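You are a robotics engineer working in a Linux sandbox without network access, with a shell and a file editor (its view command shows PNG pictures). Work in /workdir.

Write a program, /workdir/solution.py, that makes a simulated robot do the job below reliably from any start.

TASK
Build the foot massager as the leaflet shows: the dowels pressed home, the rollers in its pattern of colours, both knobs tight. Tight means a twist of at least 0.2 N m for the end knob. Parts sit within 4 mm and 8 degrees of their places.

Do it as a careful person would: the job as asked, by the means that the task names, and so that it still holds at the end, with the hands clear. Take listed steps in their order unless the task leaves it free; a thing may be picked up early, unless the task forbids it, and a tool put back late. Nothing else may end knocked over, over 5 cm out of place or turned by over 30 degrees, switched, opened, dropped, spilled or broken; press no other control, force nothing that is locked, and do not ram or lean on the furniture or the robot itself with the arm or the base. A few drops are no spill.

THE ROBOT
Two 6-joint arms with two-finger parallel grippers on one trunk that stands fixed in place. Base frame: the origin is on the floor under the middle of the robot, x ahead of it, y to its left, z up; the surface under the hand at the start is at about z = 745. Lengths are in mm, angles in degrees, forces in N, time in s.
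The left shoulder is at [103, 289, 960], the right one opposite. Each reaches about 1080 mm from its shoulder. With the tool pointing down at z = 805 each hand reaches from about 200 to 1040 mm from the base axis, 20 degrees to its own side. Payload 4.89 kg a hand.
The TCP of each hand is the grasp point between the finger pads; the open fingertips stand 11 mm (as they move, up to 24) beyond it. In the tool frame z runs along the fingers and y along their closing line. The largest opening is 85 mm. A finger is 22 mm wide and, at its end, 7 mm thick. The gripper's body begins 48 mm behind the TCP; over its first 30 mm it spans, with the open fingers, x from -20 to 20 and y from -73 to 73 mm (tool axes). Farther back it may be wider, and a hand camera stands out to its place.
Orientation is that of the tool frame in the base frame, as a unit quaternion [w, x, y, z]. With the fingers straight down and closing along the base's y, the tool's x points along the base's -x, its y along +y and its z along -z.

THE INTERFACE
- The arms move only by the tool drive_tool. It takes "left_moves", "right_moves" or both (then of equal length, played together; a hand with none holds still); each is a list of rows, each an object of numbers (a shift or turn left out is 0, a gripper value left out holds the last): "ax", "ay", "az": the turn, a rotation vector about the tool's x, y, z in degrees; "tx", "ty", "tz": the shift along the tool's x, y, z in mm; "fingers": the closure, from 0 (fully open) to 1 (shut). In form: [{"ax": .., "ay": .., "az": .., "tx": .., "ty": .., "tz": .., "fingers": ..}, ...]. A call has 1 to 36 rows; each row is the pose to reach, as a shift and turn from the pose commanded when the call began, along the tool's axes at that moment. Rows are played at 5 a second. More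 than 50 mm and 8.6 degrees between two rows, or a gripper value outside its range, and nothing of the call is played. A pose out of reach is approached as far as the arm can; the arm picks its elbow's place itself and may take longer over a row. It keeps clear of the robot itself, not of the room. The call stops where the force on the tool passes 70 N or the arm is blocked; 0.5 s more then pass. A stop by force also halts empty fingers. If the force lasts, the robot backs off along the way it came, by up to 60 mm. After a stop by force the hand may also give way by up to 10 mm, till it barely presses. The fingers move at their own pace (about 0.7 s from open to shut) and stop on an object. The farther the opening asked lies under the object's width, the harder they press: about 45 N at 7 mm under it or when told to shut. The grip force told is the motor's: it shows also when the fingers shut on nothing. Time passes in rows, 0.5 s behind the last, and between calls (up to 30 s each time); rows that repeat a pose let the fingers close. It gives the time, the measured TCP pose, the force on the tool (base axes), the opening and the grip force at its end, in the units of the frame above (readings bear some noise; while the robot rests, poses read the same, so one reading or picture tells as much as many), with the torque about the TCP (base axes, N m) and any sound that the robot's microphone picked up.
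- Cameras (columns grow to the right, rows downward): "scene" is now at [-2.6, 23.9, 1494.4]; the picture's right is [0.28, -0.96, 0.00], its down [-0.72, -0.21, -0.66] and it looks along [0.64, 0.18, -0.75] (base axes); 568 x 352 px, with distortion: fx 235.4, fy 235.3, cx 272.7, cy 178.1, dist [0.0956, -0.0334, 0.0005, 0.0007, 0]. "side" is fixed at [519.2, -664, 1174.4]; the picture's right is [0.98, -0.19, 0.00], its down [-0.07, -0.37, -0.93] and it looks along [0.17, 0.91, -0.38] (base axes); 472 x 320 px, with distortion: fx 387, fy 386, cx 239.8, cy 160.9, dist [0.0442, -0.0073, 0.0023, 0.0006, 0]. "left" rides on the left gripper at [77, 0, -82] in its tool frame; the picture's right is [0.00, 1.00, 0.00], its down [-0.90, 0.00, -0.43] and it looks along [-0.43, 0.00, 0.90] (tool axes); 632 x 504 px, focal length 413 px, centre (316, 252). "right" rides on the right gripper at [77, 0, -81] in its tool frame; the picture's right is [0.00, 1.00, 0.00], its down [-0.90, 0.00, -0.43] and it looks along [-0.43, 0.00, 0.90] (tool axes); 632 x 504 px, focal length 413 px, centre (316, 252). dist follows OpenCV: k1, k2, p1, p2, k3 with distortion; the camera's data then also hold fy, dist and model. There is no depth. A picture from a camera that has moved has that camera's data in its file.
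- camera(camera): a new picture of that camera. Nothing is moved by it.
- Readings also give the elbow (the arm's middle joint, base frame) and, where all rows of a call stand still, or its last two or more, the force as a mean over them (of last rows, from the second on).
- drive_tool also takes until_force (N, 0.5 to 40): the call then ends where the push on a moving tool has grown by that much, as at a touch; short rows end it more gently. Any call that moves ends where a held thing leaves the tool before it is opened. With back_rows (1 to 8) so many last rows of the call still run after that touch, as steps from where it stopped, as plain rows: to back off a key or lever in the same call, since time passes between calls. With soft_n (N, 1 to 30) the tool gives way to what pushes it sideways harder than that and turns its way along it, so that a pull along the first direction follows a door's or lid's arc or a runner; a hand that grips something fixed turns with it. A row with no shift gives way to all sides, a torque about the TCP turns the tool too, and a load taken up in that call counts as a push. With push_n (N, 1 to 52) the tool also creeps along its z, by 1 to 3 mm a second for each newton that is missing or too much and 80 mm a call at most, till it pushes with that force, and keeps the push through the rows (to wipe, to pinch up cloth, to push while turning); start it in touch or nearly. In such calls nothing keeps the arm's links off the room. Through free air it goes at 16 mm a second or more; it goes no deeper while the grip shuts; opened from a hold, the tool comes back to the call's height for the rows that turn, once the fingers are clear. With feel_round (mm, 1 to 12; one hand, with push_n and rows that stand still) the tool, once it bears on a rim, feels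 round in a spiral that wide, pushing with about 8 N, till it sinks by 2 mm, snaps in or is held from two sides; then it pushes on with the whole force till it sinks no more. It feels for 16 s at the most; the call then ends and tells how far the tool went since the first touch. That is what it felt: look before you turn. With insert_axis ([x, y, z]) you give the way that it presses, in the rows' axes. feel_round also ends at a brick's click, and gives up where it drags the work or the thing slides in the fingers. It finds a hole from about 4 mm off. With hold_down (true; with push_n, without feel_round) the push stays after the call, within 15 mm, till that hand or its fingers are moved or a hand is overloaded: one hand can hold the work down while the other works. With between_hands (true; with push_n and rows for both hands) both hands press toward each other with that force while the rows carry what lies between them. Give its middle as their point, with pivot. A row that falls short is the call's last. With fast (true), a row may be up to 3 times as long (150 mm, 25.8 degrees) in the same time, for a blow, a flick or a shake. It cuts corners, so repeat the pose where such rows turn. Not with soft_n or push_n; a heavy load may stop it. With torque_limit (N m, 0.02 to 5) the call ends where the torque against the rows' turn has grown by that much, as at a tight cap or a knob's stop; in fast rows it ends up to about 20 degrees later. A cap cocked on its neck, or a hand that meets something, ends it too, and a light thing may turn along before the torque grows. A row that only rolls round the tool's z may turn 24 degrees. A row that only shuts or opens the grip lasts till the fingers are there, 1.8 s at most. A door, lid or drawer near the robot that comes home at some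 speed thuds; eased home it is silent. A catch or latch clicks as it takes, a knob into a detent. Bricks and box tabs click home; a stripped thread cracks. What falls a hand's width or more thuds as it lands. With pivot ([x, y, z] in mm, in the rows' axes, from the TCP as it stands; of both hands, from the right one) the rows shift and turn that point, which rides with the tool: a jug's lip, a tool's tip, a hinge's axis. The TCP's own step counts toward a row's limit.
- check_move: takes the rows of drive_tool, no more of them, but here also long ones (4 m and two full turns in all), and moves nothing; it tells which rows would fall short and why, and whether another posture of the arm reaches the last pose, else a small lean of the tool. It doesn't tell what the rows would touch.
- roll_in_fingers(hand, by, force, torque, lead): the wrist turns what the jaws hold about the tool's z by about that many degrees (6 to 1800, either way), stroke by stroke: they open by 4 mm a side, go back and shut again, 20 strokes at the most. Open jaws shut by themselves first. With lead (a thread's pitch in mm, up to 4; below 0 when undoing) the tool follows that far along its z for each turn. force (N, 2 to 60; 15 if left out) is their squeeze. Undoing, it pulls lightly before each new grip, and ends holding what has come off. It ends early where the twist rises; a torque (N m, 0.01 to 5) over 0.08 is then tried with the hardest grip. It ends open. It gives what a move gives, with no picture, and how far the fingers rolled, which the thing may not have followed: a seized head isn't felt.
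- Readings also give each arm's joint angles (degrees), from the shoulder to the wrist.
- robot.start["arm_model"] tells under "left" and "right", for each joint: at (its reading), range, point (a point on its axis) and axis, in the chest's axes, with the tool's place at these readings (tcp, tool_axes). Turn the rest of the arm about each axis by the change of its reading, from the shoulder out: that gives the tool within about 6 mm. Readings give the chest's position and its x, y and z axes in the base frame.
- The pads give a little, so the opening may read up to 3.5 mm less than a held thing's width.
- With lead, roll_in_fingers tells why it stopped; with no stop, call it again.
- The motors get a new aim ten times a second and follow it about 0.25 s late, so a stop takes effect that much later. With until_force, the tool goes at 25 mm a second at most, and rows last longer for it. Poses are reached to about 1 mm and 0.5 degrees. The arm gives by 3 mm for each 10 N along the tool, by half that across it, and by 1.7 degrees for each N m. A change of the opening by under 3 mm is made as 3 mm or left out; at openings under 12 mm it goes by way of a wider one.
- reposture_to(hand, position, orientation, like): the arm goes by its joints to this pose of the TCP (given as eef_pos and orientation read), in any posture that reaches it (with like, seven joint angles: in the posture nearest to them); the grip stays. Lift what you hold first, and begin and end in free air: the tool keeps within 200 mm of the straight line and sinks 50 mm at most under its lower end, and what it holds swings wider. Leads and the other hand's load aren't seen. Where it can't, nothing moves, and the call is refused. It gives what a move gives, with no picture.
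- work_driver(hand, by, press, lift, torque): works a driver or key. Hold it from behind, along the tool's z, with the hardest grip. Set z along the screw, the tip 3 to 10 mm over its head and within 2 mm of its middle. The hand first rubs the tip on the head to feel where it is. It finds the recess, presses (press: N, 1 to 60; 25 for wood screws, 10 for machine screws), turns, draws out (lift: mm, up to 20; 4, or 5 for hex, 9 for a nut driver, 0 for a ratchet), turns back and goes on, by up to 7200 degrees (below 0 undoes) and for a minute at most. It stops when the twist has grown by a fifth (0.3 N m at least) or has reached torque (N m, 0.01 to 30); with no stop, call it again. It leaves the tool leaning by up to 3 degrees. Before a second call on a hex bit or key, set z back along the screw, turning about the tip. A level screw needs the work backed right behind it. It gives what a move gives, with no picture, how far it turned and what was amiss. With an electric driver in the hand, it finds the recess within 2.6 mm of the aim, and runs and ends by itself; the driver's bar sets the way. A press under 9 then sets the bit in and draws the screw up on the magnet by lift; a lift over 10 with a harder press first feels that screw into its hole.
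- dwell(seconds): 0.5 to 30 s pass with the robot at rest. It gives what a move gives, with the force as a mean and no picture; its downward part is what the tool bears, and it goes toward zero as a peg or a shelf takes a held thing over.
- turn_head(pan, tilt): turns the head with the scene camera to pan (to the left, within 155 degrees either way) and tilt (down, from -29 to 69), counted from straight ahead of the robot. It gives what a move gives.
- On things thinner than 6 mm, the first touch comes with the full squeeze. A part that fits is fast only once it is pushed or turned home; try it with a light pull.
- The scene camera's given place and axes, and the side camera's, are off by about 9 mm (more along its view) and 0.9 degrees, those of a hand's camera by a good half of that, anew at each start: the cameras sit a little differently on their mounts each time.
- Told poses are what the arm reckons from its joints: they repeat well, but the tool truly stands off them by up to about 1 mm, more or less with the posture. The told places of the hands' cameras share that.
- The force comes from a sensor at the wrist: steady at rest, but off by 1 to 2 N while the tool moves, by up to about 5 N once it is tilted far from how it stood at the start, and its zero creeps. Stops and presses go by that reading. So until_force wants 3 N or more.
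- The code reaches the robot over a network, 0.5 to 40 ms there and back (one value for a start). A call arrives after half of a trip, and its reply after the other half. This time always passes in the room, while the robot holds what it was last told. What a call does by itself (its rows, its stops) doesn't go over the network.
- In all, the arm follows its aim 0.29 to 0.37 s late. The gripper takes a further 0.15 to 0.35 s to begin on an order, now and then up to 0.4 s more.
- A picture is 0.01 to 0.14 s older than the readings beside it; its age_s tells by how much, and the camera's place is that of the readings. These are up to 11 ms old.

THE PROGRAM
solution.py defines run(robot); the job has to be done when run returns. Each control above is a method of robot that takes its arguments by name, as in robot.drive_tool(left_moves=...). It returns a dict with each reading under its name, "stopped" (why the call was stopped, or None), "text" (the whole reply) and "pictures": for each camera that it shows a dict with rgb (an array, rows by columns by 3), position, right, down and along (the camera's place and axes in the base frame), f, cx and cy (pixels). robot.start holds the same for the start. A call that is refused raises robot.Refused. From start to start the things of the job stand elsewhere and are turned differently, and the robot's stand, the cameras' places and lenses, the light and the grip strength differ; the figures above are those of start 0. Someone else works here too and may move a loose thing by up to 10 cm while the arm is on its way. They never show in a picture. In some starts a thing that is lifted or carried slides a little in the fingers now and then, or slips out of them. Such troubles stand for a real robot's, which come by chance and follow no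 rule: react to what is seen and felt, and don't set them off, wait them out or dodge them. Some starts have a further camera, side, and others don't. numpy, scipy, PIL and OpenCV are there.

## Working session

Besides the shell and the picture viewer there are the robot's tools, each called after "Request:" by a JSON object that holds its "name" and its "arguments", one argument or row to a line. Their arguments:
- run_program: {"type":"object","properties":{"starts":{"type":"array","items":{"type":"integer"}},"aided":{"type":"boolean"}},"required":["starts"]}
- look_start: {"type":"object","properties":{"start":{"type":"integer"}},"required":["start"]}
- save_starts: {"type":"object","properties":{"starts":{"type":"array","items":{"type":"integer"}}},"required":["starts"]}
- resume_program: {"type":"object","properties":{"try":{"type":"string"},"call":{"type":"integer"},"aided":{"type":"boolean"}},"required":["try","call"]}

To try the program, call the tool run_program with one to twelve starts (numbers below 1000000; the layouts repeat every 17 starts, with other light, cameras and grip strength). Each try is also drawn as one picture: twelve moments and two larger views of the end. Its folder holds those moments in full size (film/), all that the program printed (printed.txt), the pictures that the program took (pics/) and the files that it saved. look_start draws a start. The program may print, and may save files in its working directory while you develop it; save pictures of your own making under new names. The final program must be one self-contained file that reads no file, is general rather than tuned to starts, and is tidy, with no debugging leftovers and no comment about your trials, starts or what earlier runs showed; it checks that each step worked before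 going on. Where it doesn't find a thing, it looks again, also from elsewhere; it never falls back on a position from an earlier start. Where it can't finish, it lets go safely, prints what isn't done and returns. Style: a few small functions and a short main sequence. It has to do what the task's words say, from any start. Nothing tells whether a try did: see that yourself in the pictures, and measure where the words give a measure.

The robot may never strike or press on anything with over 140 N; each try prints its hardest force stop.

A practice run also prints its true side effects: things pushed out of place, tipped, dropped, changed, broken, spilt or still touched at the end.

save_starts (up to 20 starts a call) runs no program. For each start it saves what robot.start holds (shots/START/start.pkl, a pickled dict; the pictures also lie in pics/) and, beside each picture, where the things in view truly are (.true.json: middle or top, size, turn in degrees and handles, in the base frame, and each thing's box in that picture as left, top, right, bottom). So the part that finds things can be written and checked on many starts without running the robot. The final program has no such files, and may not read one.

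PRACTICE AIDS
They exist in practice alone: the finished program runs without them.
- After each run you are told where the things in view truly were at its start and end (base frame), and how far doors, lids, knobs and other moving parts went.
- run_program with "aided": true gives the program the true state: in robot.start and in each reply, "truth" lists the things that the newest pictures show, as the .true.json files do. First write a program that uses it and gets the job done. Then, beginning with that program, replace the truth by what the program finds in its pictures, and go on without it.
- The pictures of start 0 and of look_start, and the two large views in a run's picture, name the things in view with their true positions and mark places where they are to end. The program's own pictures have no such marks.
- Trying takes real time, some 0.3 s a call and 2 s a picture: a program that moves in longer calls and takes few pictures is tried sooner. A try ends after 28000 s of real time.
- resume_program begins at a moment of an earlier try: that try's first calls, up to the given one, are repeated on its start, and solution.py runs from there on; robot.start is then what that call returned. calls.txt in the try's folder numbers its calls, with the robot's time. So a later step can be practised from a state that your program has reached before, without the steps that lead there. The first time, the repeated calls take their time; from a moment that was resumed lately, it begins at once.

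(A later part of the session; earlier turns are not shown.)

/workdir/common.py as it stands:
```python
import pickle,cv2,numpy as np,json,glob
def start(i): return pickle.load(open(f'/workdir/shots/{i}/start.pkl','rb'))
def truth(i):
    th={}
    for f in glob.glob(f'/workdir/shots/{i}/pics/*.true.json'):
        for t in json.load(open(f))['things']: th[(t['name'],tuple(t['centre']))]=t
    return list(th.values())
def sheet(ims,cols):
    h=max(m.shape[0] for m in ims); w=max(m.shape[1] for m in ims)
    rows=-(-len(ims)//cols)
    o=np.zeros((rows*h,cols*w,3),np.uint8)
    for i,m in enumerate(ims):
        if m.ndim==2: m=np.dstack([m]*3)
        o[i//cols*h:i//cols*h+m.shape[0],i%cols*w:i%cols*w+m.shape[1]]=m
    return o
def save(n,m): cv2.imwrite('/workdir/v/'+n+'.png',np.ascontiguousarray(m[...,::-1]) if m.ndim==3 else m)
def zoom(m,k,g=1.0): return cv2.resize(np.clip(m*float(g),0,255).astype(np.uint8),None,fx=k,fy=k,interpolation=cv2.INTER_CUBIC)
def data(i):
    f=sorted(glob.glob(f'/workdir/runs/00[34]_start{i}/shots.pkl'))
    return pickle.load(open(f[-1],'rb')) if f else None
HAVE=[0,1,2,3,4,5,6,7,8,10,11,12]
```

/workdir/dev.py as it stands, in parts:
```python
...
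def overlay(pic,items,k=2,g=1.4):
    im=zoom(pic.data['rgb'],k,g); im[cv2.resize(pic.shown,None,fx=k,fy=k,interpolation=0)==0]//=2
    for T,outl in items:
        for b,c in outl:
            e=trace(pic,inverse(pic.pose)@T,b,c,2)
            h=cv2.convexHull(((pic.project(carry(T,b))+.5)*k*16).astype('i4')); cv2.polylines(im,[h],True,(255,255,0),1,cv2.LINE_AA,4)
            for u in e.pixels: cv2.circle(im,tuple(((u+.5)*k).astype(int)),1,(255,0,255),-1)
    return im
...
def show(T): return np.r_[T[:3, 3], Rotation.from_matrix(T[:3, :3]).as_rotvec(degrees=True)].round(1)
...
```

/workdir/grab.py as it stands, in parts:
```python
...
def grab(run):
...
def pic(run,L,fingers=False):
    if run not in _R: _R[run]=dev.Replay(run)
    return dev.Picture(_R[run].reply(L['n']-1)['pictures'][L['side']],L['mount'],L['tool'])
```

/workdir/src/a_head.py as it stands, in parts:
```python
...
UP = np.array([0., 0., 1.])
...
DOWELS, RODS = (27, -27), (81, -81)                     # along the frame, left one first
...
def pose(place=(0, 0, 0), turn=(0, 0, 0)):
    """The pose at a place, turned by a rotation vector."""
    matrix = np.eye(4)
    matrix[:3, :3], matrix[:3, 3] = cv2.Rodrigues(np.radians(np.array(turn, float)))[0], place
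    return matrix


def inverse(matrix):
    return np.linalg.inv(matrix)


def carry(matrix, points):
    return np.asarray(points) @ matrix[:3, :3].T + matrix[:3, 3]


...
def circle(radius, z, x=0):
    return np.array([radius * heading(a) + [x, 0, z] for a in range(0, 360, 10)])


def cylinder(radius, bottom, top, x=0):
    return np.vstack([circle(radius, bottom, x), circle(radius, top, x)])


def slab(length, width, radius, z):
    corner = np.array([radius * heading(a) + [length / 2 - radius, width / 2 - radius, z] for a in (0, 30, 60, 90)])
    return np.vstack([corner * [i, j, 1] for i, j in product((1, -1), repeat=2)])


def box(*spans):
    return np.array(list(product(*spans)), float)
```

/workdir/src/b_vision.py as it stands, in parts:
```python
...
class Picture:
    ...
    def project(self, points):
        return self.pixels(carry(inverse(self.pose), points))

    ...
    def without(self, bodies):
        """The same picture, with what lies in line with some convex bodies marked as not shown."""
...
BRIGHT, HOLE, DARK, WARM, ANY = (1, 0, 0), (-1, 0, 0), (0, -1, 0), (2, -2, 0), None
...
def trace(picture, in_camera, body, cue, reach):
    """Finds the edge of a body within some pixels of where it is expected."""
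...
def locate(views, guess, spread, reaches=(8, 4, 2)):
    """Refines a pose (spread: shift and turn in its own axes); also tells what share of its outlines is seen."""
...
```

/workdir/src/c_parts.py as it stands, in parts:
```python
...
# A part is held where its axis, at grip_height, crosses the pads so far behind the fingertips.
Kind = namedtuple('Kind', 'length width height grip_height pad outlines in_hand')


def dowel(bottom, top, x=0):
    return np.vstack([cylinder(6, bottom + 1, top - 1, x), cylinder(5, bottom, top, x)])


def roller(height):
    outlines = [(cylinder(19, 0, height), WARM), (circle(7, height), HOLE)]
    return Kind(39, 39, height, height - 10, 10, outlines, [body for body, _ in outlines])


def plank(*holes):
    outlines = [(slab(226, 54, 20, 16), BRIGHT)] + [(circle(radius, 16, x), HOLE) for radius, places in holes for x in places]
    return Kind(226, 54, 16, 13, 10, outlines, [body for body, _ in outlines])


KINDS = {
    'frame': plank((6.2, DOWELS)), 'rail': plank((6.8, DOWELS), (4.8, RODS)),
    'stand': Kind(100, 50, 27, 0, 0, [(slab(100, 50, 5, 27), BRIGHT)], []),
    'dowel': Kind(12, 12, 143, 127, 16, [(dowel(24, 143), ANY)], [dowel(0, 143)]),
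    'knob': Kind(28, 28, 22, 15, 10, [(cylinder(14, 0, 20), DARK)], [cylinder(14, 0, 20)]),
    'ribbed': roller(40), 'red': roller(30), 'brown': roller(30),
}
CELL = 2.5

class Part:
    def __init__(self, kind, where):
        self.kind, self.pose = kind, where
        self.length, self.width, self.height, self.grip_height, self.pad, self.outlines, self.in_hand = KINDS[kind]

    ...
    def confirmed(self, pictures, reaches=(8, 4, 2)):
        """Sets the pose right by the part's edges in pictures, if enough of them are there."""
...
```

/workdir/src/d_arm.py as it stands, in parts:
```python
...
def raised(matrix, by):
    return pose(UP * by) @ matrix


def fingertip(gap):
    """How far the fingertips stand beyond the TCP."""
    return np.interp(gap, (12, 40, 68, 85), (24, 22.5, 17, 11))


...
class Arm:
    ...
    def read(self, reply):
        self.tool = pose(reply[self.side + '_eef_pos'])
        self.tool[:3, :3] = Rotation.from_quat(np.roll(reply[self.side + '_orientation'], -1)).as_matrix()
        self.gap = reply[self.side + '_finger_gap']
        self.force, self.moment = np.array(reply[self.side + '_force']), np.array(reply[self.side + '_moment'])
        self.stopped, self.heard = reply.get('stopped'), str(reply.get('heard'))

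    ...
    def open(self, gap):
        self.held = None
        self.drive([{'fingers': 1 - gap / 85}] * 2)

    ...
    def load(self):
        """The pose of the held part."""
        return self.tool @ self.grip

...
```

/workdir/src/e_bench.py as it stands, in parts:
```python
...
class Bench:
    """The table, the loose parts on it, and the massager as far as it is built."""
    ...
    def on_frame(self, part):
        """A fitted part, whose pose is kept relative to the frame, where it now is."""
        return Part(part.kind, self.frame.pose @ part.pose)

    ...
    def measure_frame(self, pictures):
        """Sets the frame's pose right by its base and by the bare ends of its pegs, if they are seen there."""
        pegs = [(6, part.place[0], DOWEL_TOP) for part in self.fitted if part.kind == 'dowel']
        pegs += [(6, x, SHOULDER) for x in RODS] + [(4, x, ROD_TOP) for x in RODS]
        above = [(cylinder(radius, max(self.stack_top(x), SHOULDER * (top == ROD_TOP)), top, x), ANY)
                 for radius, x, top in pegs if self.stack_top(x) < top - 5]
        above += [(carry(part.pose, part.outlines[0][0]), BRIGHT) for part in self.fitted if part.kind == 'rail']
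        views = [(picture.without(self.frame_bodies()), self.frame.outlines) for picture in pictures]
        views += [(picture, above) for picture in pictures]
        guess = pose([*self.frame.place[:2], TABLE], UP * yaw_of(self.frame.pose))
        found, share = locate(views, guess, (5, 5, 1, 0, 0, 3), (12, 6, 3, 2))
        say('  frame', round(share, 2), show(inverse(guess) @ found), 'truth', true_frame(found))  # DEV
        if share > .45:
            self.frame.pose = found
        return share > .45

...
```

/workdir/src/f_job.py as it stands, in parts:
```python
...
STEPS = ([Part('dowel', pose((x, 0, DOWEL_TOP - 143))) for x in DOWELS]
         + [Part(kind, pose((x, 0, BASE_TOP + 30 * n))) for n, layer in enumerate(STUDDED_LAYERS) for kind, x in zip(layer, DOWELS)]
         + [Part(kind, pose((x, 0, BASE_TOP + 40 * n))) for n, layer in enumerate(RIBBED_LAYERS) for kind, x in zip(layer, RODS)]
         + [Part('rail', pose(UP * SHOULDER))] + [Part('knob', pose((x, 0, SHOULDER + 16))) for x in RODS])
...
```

View /workdir/v/a.png

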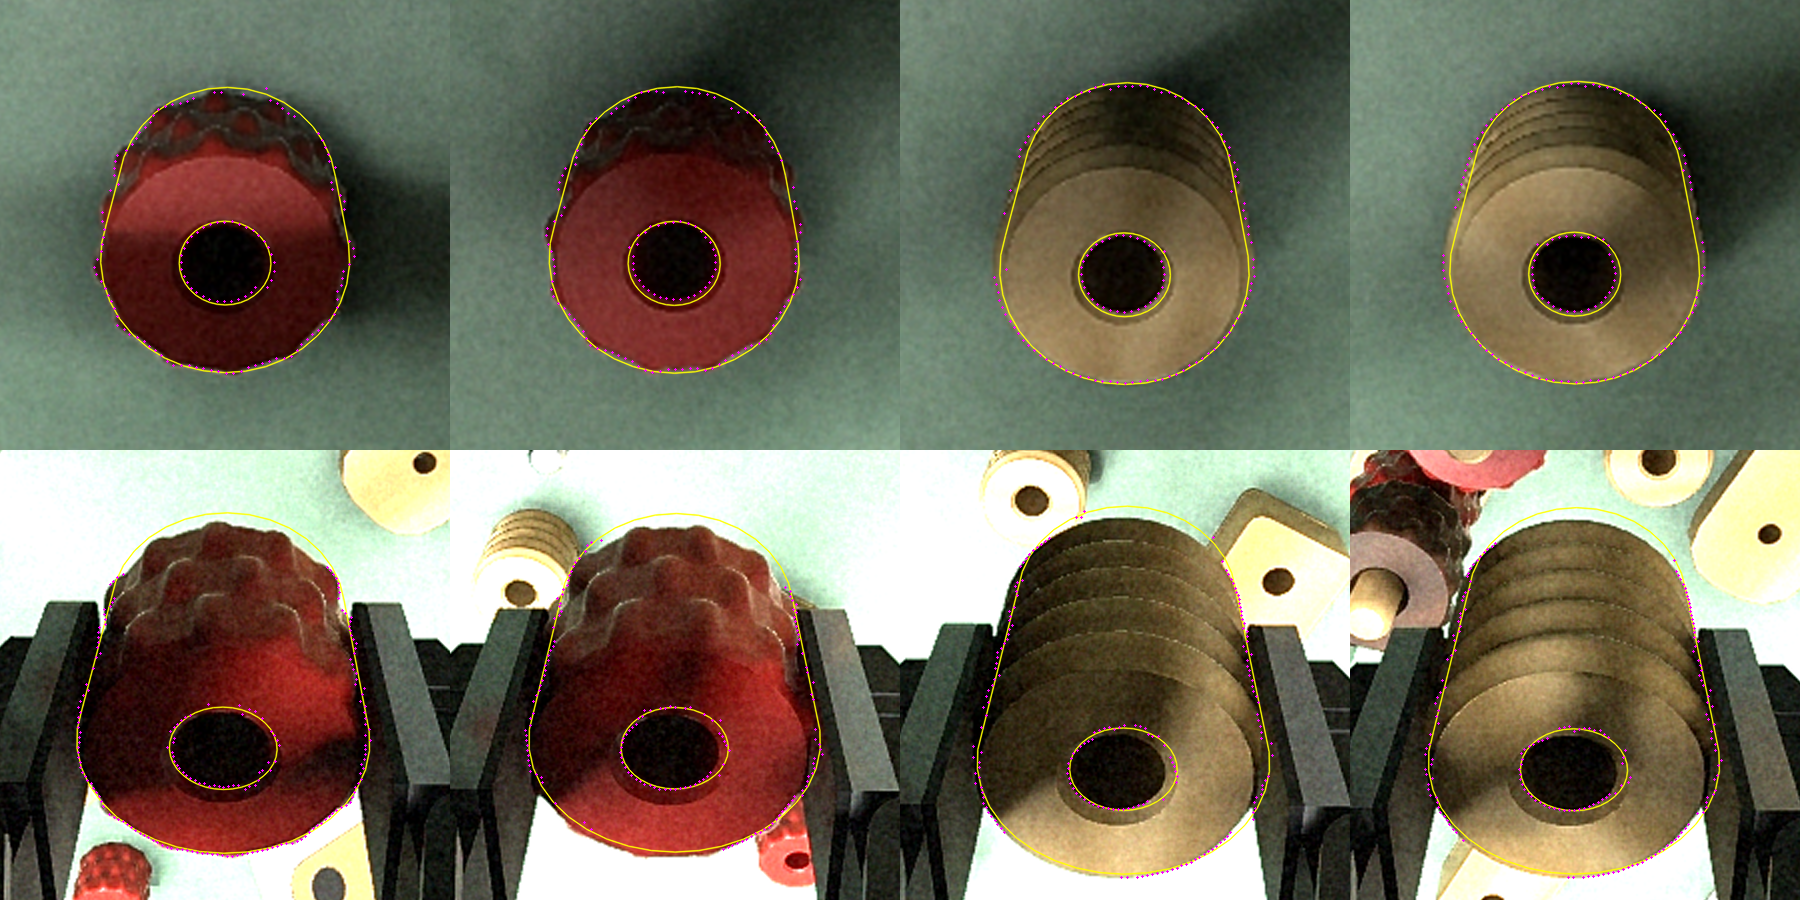

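```bash
cd /workdir && cat > t13.py <<'E'
from dev import *
from grab import *
from scipy.optimize import minimize
run='015_start0'; Ls=grab(run)
def shape(h,v):
    re,zi,rm,rh,dh=v
    return np.vstack([cylinder(re,0,h),cylinder(rm,zi,h-zi)]),circle(rh,h-dh)
def masked(p,L):
    tip,half,margin=fingertip(L['gap']),L['gap']/2,1.5
    return p.without(carry(p.tool,box((-11-margin,11+margin),(side*(half-margin),side*(half+w+margin)),(tip-back+margin,tip-60))) for side in (1,-1) for w,back in ((8,0),(14,6),(34,33),(45,55)))
for kinds,h in ((('red','brown'),30),(('ribbed',),40)):
    items=[]
    for L in Ls:
        if L['fn']=='pick' and L['part'][0] in kinds: items.append([masked(pic(run,L),L),L['part'][1],WARM,HOLE])
        if L['held'] in kinds: items.append([masked(pic(run,L),L),L['tool']@L['grip']@pose((0,-1.2*(L['side']=='left'),0)),ANY,HOLE])
    v=np.array([18,4,19.8,6.6,1.2])
    for it in range(4):
        body,hole=shape(h,v); E=[]; sh=[]; d=[]
        for I in items:
            T,s=locate([(I[0],[(body,I[2]),(hole,I[3])])],I[1],(3,3,0,0,0,0),(12,6,3)); sh.append(s); d.append(show(inverse(I[1])@T)[:2])
            E.append((I,T,[trace(I[0],inverse(I[0].pose)@T,b,c,3) for b,c in ((body,I[2]),(hole,I[3]))]))
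        def res(x):
            body,hole=shape(h,x[:5]); out=[]
            for k,(I,T,es) in enumerate(E):
                T=T@pose((x[5+2*k],x[6+2*k],0))
                for b,e in zip((body,hole),es):
                    out.append((I[0].project(carry(T,b))@e.normals.T).max(0)-(e.pixels*e.normals).sum(1))
            return np.concatenate(out)
        x=least_squares(res,np.r_[v,np.zeros(2*len(E))],loss='cauchy',f_scale=1.5,diff_step=None,max_nfev=15).x; v=x[:5]
        print(kinds,v,np.round(np.mean(sh[::2]),2),np.round(np.mean(sh[1::2]),2))
    d=np.array(d); print('pick',d[::2].T,'\nhand',d[1::2].T, '\n',np.round(sh,2))
E
time python3 t13.py
```

```text
('red', 'brown') [18.34  3.49 19.6   6.52  1.15] 0.78 0.75
('red', 'brown') [18.38  3.44 19.53  6.51  1.11] 0.81 0.82
('red', 'brown') [18.4   3.85 19.57  6.51  1.11] 0.81 0.83
('red', 'brown') [18.4   3.76 19.54  6.51  1.1 ] 0.81 0.83
pick [[-0.5  0.2  0.5 -0.9  0.7 -0.8  0.4  0.6]
 [-1.8 -0.5 -0.8 -1.9 -0.5 -1.8 -0.9 -0. ]] 
hand [[ 1.7  0.3  1.3  0.9  1.5  1.8  0.7  2. ]
 [-0.4 -0.7 -0.5 -0.5 -0.3 -1.   0.3 -0.4]] 
 [0.76 0.76 0.84 0.88 0.82 0.92 0.78 0.84 0.81 0.78 0.83 0.86 0.83 0.8  0.8  0.82]
('ribbed',) [18.24  3.47 20.17  6.48  1.13] 0.91 0.72
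('ribbed',) [18.22  3.47 20.2   6.48  1.15] 0.99 0.99
('ribbed',) [18.23  3.48 20.2   6.48  1.14] 0.99 0.99
('ribbed',) [18.22  3.47 20.2   6.48  1.15] 0.99 0.99
pick [[ 0.2 -0.3 -0.2  0.7  0.5 -2.5]
 [-1.2 -1.8 -1.4 -0.4 -1.  -0.8]] 
hand [[ 1.7  1.6  1.7  1.2  2.  -1.2]
 [-0.8 -1.1 -1.  -0.7 -0.7 -0.8]] 
 [0.98 0.98 0.99 0.99 0.97 0.98 1.   0.99 1.   0.99 0.99 0.99]
real	0m4.846s
user	0m7.762s
sys	0m0.224s
```

```bash
cd /workdir && cat > t14.py <<'E'
from dev import *
from grab import *
run='015_start0'; Ls=grab(run); ims=[]
tip = [(sign * (8 + 2.8 * math.cos(a)), 8 + 2.8 * math.sin(a)) for a in np.linspace(0, 1.57, 5) for sign in (1, -1)]
pads = [(np.array([[x, side * y, z] for x, z in tip + [(10.8, -26), (-10.8, -26)] for y in (42.75, 49.3)]), DARK) for side in (1, -1)]
for side in ('left','right'):
    m=[L for L in Ls if L['side']==side][-1]['mount']; print(side,show(m))
    L=[L for L in Ls if L['side']==side and L['fn']=='view'][1]; L['mount']=m; p=pic(run,L)
    im=overlay(p,[(p.tool,pads)],k=3,g=1.6); ims.append(np.hstack([im[850:1350,250:650],im[850:1350,1250:1650]]))
    print(show(inverse(p.told)@p.tool), show(inverse(p.tool)@p.told))
for side in ('left','right'):
    L=[L for L in Ls if L['side']==side and L['fn']=='pick'][-1]; p=pic(run,L); h=L['gap']/2; t=fingertip(L['gap'])
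    im=overlay(p,[(p.tool,[(box((-10.8,10.8),(s*h,s*(h+6.5)),(t,t-37)),DARK) for s in (1,-1)])],k=3,g=1.6); ims.append(im[800:1300,550:1350]); print(L['gap'])
save('a',sheet(ims,2))
E
python3 t14.py
```

```text
left [ 1.6 -0.3  1.6 -0.2  0.1 -0.4]
[  0.2  36.  107.   20.   20.  -88.5] [ 78.5  -0.2 -81.1 -20.  -20.   88.5]
right [ 5.5  3.5 -5.7 -0.3 -0.  -0.2]
[ -0.   35.8 105.5  19.9  19.9 -88.5] [ 77.6   0.1 -80.  -19.9 -19.9  88.5]
43.9
55.1
```

View /workdir/v/a.png

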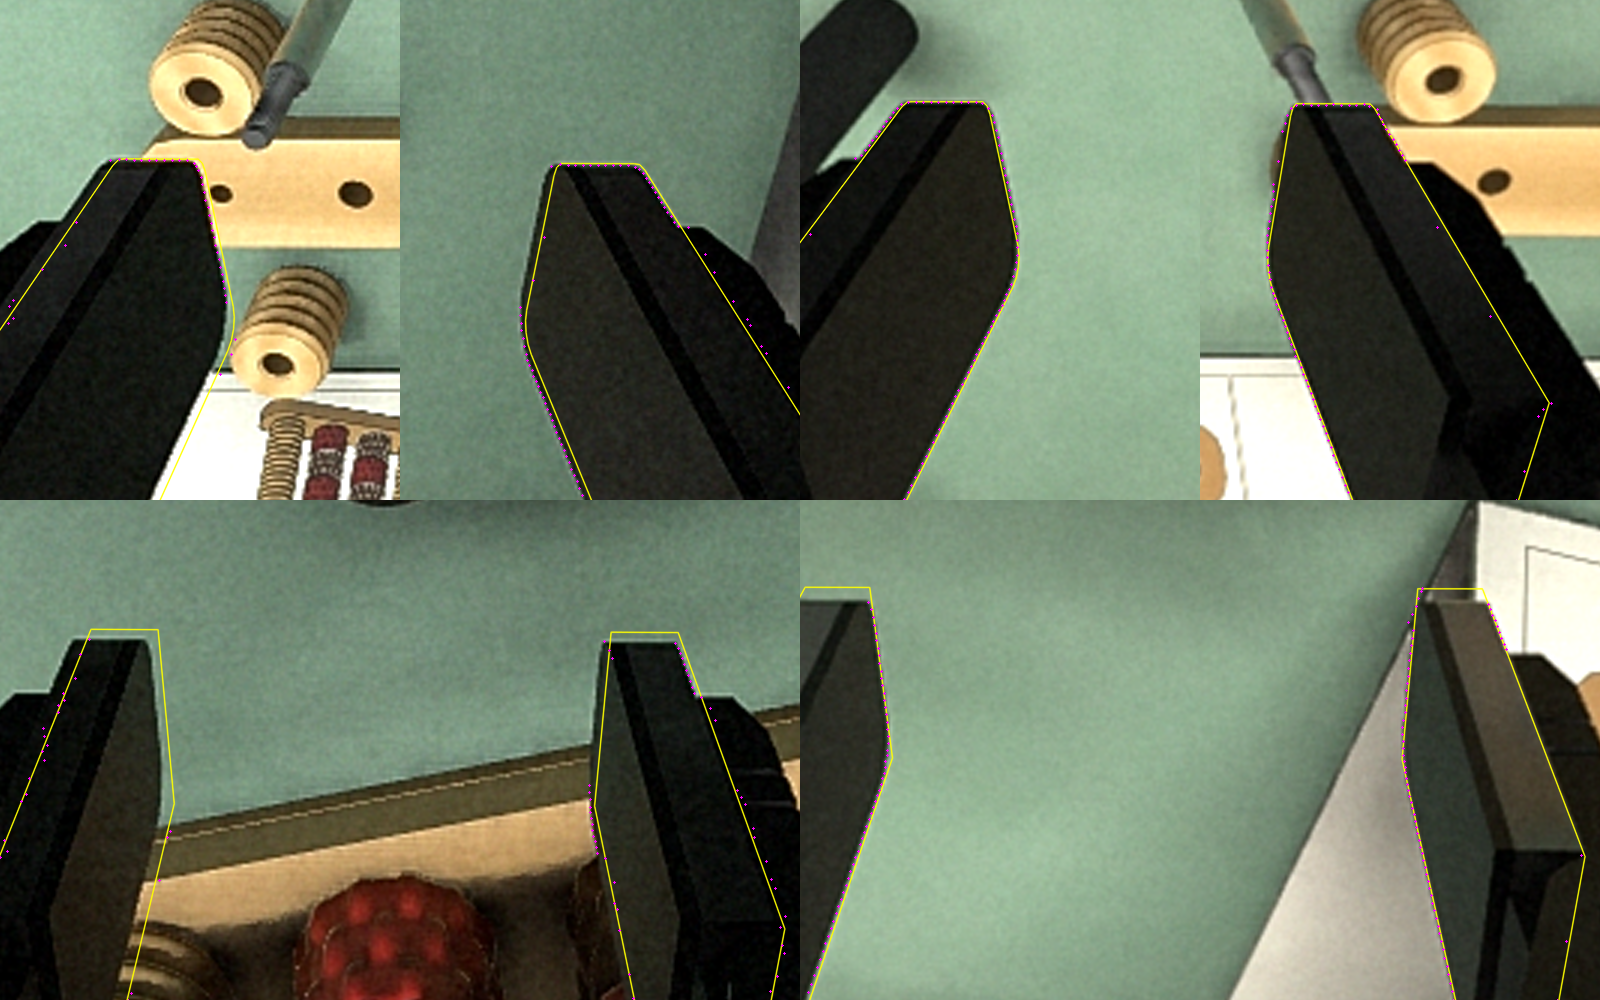

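```bash
cd /workdir && python3 - <<'E'
s=open('src/c_parts.py').read()
old=s[s.index("def roller(height):"):s.index("def plank(")]
s=s.replace(old,'''def roller(height, radius):
    outlines = [(np.vstack([cylinder(18.3, 0, height), cylinder(radius, 3.6, height - 3.6)]), WARM),
                (circle(6.5, height - 1.1), HOLE)]
    return Kind(39, 39, height, height - 10, 10, outlines, [body for body, _ in outlines])


''').replace("'ribbed': roller(40), 'red': roller(30), 'brown': roller(30)","'ribbed': roller(40, 20.2), 'red': roller(30, 19.5), 'brown': roller(30, 19.5)")
open('src/c_parts.py','w').write(s)
E
cat > t15.py <<'E'
from dev import *
from grab import *
run='015_start0'; Ls=grab(run); ims=[]
L=[L for L in Ls if L['fn']=='is_on'][-1]; p=pic(run,L); F=L['frame']
rods=[(cylinder(4,154,164,x),ANY) for x in RODS]
ims.append(overlay(p,[(F,KINDS['frame'].outlines[:1]+rods),(F@pose(UP*138),KINDS['rail'].outlines)],k=2,g=1.1)[:800])
L=[L for L in Ls if L['fn']=='pick'][-1]; p=pic(run,L); q=Part(*L['part']); q.confirmed([p],(16,8,4,2))
u=((p.project(q.place)+.5)*5).astype(int); a=overlay(p,[(q.pose,q.outlines)],k=5,g=2.5)[u[1]-200:u[1]+200,u[0]-200:u[0]+200]
sh=pickle.load(open('runs/007_start0/shots.pkl','rb')); s=[s for s in sh if s['tag']=='knob_over'][0]
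im=s['rgb']; im=im if im.ndim==3 else cv2.imdecode(im,1)
ims.append(np.vstack([a,zoom(im,2,3)[470:870,420:820]]))
save('a',np.hstack(ims))
E
python3 t15.py
```

```text
(no output)
```

View /workdir/v/a.png

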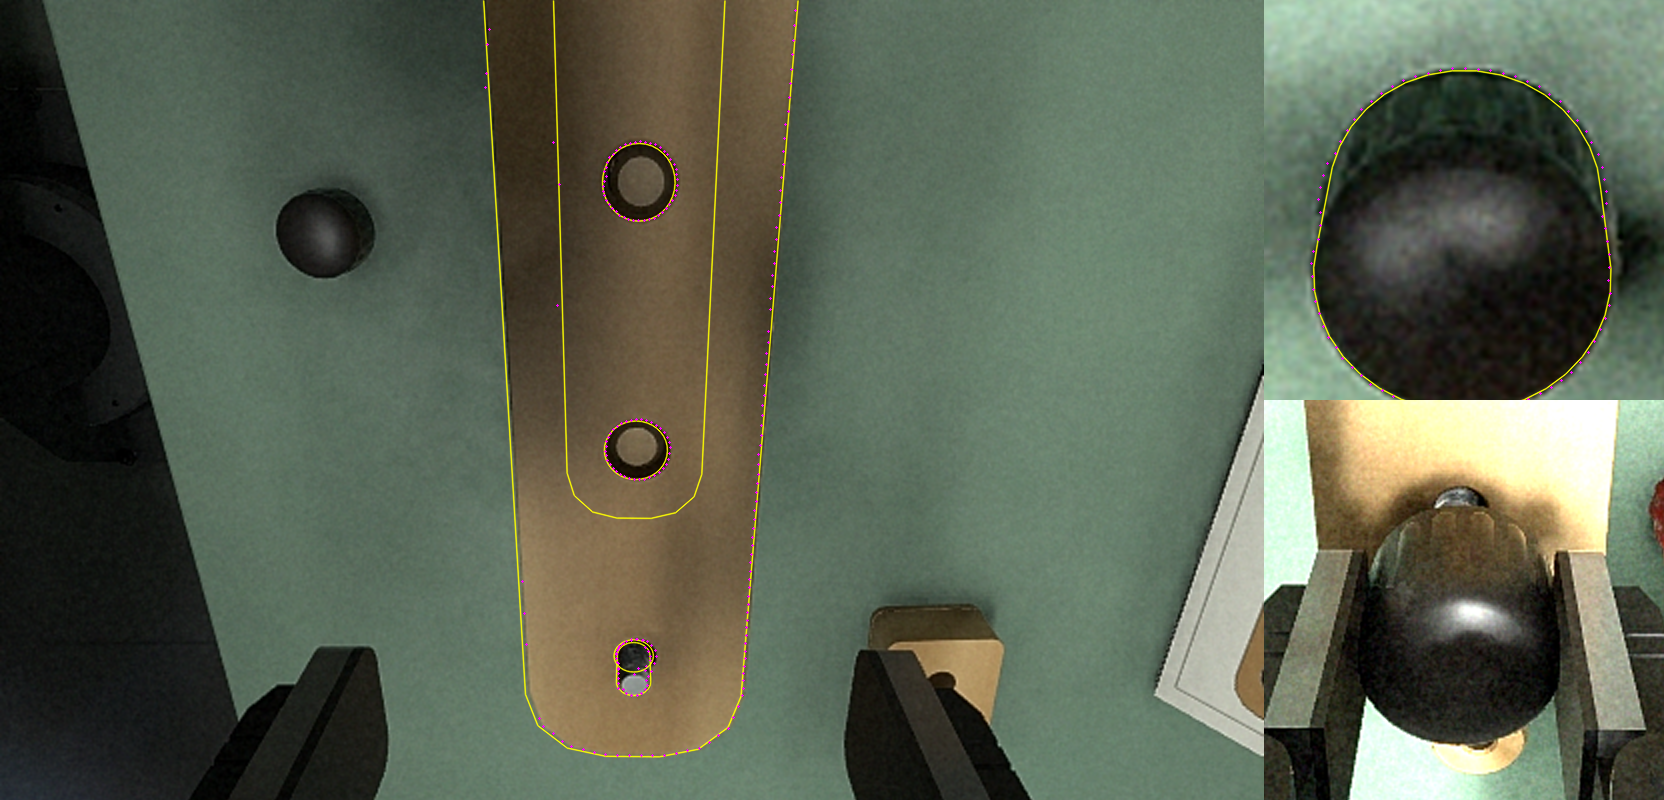

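```bash
cd /workdir && python3 - <<'E'
s=open('src/c_parts.py').read()
old=s[s.index("def dowel("):s.index("CELL = 2.5")]
new='''def peg(radius, bottom, top, chamfer, x=0):
    return np.vstack([cylinder(radius, bottom + chamfer, top - chamfer, x), cylinder(radius - chamfer, bottom, top, x)])


def roller(height, radius):
    body = np.vstack([cylinder(18.3, 0, height), cylinder(radius, 3.6, height - 3.6)])
    bore = circle(6.5, height - 1.1), HOLE
    return Kind(39, 39, height, height - 10, 10, [(body, WARM), bore], [(body, ANY), bore], [(circle(18.3, height), ANY)])


def plank(*holes):
    top = slab(226, 54, 20, 16)
    holes = [(circle(radius, 16, x), HOLE) for radius, places in holes for x in places]
    whole = [(np.vstack([top, top - 16 * UP]), WARM)] + holes
    return Kind(226, 54, 16, 13, 10, [(top, BRIGHT)] + holes, whole, whole)


KINDS = {
    'frame': plank((6.2, DOWELS)), 'rail': plank((6.8, DOWELS), (4.8, RODS)),
    'stand': Kind(100, 50, 27, 0, 0, [(slab(100, 50, 5, 27), BRIGHT)], [], []),
    'dowel': Kind(12, 12, 143, 127, 16, *([(peg(6, bottom, 143, 2), ANY)] for bottom in (22, 0, 8))),
    'knob': Kind(28, 28, 22, 15, 10, *([(cylinder(14, 0, 20), cue)] for cue in (DARK, ANY, ANY))),
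    'ribbed': roller(40, 20.2), 'red': roller(30, 19.5), 'brown': roller(30, 19.5),
}
'''
s=s.replace(old,new).replace("outlines in_hand')","outlines in_hand on_frame')").replace("self.length, self.width, self.height, self.grip_height, self.pad, self.outlines, self.in_hand = KINDS[kind]","vars(self).update(KINDS[kind]._asdict())")
open('src/c_parts.py','w').write(s)
s=open('src/e_bench.py').read()
s=s.replace("above += [(carry(part.pose, part.outlines[0][0]), BRIGHT) for part in self.fitted if part.kind == 'rail']","above += [(carry(part.pose, body), cue) for part in self.fitted if part.kind == 'rail' for body, cue in part.on_frame]")
open('src/e_bench.py','w').write(s)
E
cat > t16.py <<'E'
from dev import *
from grab import *
from t13m import masked
run=sys.argv[1]; Ls=grab(run)
b=Bench.__new__(Bench); say=lambda *a:None
for L in Ls:
    if L['fn']!='is_on': continue
    p=masked(pic(run,L),L); n=len(L['fitted']); st=STEPS[n]; b.frame=Part('frame',L['frame']); b.fitted=STEPS[:n+1]
    ok=b.measure_frame([p]); d=show(inverse(L['frame'])@b.frame.pose)
    out=[]
    for dz in (0,st.height,-st.height)[:1 if st.kind in('dowel','rail','knob') else 3]:
        q=b.on_frame(st); f,sh=locate([(p,q.on_frame)],raised(q.pose,dz),(1,1,1,0,0,0) if st.kind!='dowel' else (1,1,2,1,1,0),(4,2)); out.append((round(float(sh),2),show(inverse(raised(q.pose,dz))@f)[:3]))
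    print(st.kind,st.place,ok,d[[0,1,2,5]],*out)
for L in Ls:
    if L['held']:
        p=masked(pic(run,L),L); q=Part(L['held'],L['tool']@L['grip']); m=pose(UP*q.grip_height)
        f,sh=locate([(p,[(x-m[:3,3],c) for x,c in q.in_hand])],q.pose@m,(3,1,2,.3,2,.3),(24,12,6,3)); print(q.kind,round(sh,2),show(inverse(q.pose@m)@f),'bottom',show(inverse(q.pose)@f@inverse(m))[:3])
E
cat > t13m.py <<'E'
from dev import *
def masked(p,L):
    tip,half,margin=fingertip(L['gap']),L['gap']/2,1.5
    return p.without(carry(p.tool,box((-11-margin,11+margin),(side*(half-margin),side*(half+w+margin)),(tip-back+margin,tip-60))) for side in (1,-1) for w,back in ((8,0),(14,6),(34,33),(45,55)))
E
python3 t16.py 015_start0
```

```text
  frame 0.89 [-0.  -0.1 -1.1  0.   0.   0.3] truth None
dowel [27.  0.  7.] True [-0.  -0.1 -0.7  0.3] (0.84, array([-0.1,  0.1, -0.5]))
  frame 0.83 [-0.1 -0.  -1.1  0.   0.  -0. ] truth None
dowel [-27.   0.   7.] True [-0.1 -0.  -1.  -0. ] (0.87, array([-0.1,  0.2,  0. ]))
  frame 0.86 [-0.2 -0.1  0.1  0.   0.   0. ] truth None
brown [27.  0. 16.] True [-0.2 -0.1 -0.   0. ] (0.79, array([-0.5, -0.8,  0.3])) (0.24, array([-0. ,  0.7, -0.2])) (0.55, array([-0.2,  0. ,  0.1]))
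  frame 0.83 [-0.1 -0.1 -1.   0.   0.   0.2] truth None
red [-27.   0.  16.] True [-0.1 -0.1 -0.4  0.2] (0.79, array([-0.7, -0.9,  0.5])) (0.2, array([ 0.5,  0.5, -0.2])) (0.58, array([-0.5,  0.2,  0. ]))
  frame 0.88 [-0.  -0.1 -0.2  0.   0.   0. ] truth None
red [27.  0. 46.] True [-0.  -0.1 -0.5  0. ] (0.86, array([-0.5, -0.2, -0.2])) (0.29, array([ 1. ,  1. , -0.2])) (0.43, array([0., 1., 0.]))
  frame 0.82 [-0.   0.3 -0.9  0.   0.   0.3] truth None
brown [-27.   0.  46.] True [-0.   0.3 -0.3  0.3] (0.79, array([-0.3, -0.5,  0.3])) (0.16, array([-0. , -0.1, -0.1])) (0.54, array([-0.3,  1.2,  0.1]))
  frame 0.8 [0.1 0.  0.4 0.  0.  0. ] truth None
brown [27.  0. 76.] True [0.1 0.  0.4 0. ] (0.87, array([-1.1, -1.2, -0.1])) (0.3, array([ 0.7,  0.3, -0.2])) (0.56, array([ 0.1,  0.5, -0.2]))
  frame 0.87 [-0.9  0.  -1.1  0.   0.   0.1] truth None
red [-27.   0.  76.] True [-0.9  0.  -1.6  0.1] (0.77, array([ 0.1, -0.4,  0.4])) (0.22, array([-0.4,  0.2,  0.1])) (0.53, array([ 0.4,  0.6, -0.1]))
  frame 0.87 [ 0.1 -0.  -1.4  0.   0.   0. ] truth None
red [ 27.   0. 106.] True [ 0.1 -0.   0.6  0. ] (0.85, array([ 1.3, -1.5, -0.4])) (0.15, array([0.4, 0.6, 0. ])) (0.43, array([0.7, 0. , 0. ]))
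  frame 0.83 [-0.   0.3  0.7  0.   0.   0.1] truth None
brown [-27.   0. 106.] True [-0.   0.3  0.1  0.1] (0.9, array([-1.4, -1. , -0.1])) (0.21, array([ 0.3, -0.2, -0.3])) (0.49, array([0.2, 0.3, 0.3]))
  frame 0.82 [-0.5  0.6 -1.5  0.   0.  -0.5] truth None
ribbed [81.  0. 16.] True [-0.5  0.6 -0.5 -0.5] (0.7, array([-0.4, -0.6, -0.1])) (0.41, array([ 0.2,  0. , -0.2])) (0.46, array([ 1.3,  0.5, -0.3]))
  frame 0.87 [-0.1 -0.3  0.2  0.   0.  -0. ] truth None
ribbed [-81.   0.  16.] True [-0.1 -0.3  0.3 -0. ] (0.8, array([-0.7, -0.3,  0.6])) (0.22, array([ 0.1, -0.6,  0.1])) (0.48, array([ 0.6,  1.4, -0.2]))
  frame 0.81 [-0.1  0.4 -1.5  0.   0.  -0.3] truth None
ribbed [81.  0. 56.] True [-0.1  0.4 -0.3 -0.3] (0.8, array([-1.4, -0.7,  1.2])) (0.25, array([-0.5, -0.3,  0. ])) (0.49, array([ 0.5,  0.3, -0.2]))
  frame 0.87 [-1.  -0.4 -0.4  0.   0.   0.2] truth None
ribbed [-81.   0.  56.] True [-1.  -0.4 -0.2  0.2] (0.77, array([-0.3, -0.1,  0.8])) (0.1, array([-0.5, -0. ,  0.1])) (0.4, array([ 0.1,  0.5, -0. ]))
  frame 0.86 [-0.2  0.3 -1.4  0.   0.  -0.3] truth None
ribbed [81.  0. 96.] True [-0.2  0.3 -0.  -0.3] (0.74, array([-1.1, -0.9,  1. ])) (0.31, array([ 0.4,  0.3, -0.1])) (0.4, array([-0.2,  0.7, -0.3]))
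  frame 0.92 [ 1.6  1.  -1.   0.   0.  -0.8] truth None
ribbed [-81.   0.  96.] True [ 1.6  1.  -0.3 -0.8] (0.85, array([-0.7,  0. ,  0.5])) (0.14, array([ 0. , -0.1, -0.1])) (0.59, array([ 0.7,  0.2, -0.5]))
  frame 0.95 [-0.  -0.5 -0.1  0.   0.   0.2] truth None
rail [  0.   0. 138.] True [-0.  -0.5 -0.2  0.2] (0.98, array([-0., -0.,  0.]))
dowel 1.0 [ 3.1  0.  -0.2  0.2  1.2 -0. ] bottom [ 0.5  0.5 -0.2]
dowel 0.98 [ 2.5  0.3  0.6  0.1  0.9 -0. ] bottom [0.5 0.5 0.6]
brown 0.79 [ 1.1 -1.6  0.6 -0.1 -0.1 -0. ] bottom [ 1.2 -1.6  0.6]
red 0.85 [ 0.6 -1.9 -0.3  0.   0.3 -0. ] bottom [ 0.5 -1.9 -0.3]
red 0.84 [ 1.7 -1.7 -0.4  0.   0.1 -0. ] bottom [ 1.6 -1.6 -0.4]
brown 0.82 [ 0.8 -1.7  0.1 -0.  -0.2  0. ] bottom [ 0.9 -1.7  0.1]
brown 0.81 [ 1.1 -1.5  0.4 -0.1 -0.8  0. ] bottom [ 1.4 -1.5  0.4]
red 0.86 [ 1.4 -2.1  0.4 -0.  -0.1  0. ] bottom [ 1.4 -2.1  0.4]
red 0.91 [ 1.7  0.2 -0.9  0.  -0.   0. ] bottom [ 1.7  0.2 -0.9]
brown 0.92 [ 1.2 -1.6  0.6  0.   0.5 -0. ] bottom [ 1.  -1.6  0.6]
ribbed 0.99 [ 1.6 -2.   0.1  0.1 -0.   0. ] bottom [ 1.6 -1.9  0.1]
ribbed 0.99 [ 1.6 -2.3 -0.   0.2  0.1  0. ] bottom [ 1.6 -2.2 -0. ]
ribbed 0.98 [ 1.7 -2.2 -0.1  0.1 -0.1  0. ] bottom [ 1.7 -2.1 -0.1]
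ribbed 0.99 [ 1.5 -1.9 -0.4  0.3  0.3  0. ] bottom [ 1.4 -1.8 -0.4]
ribbed 0.99 [ 1.6 -1.9  0.4 -0.1  0.2  0. ] bottom [ 1.5 -2.   0.4]
ribbed 0.99 [-1.1 -2.  -0.1  0.1  0.2  0. ] bottom [-1.2 -1.9 -0.1]
rail 0.95 [ 0.1 -2.5  0.5  0.1 -0.3  0.1] bottom [ 0.1 -2.5  0.5]
```

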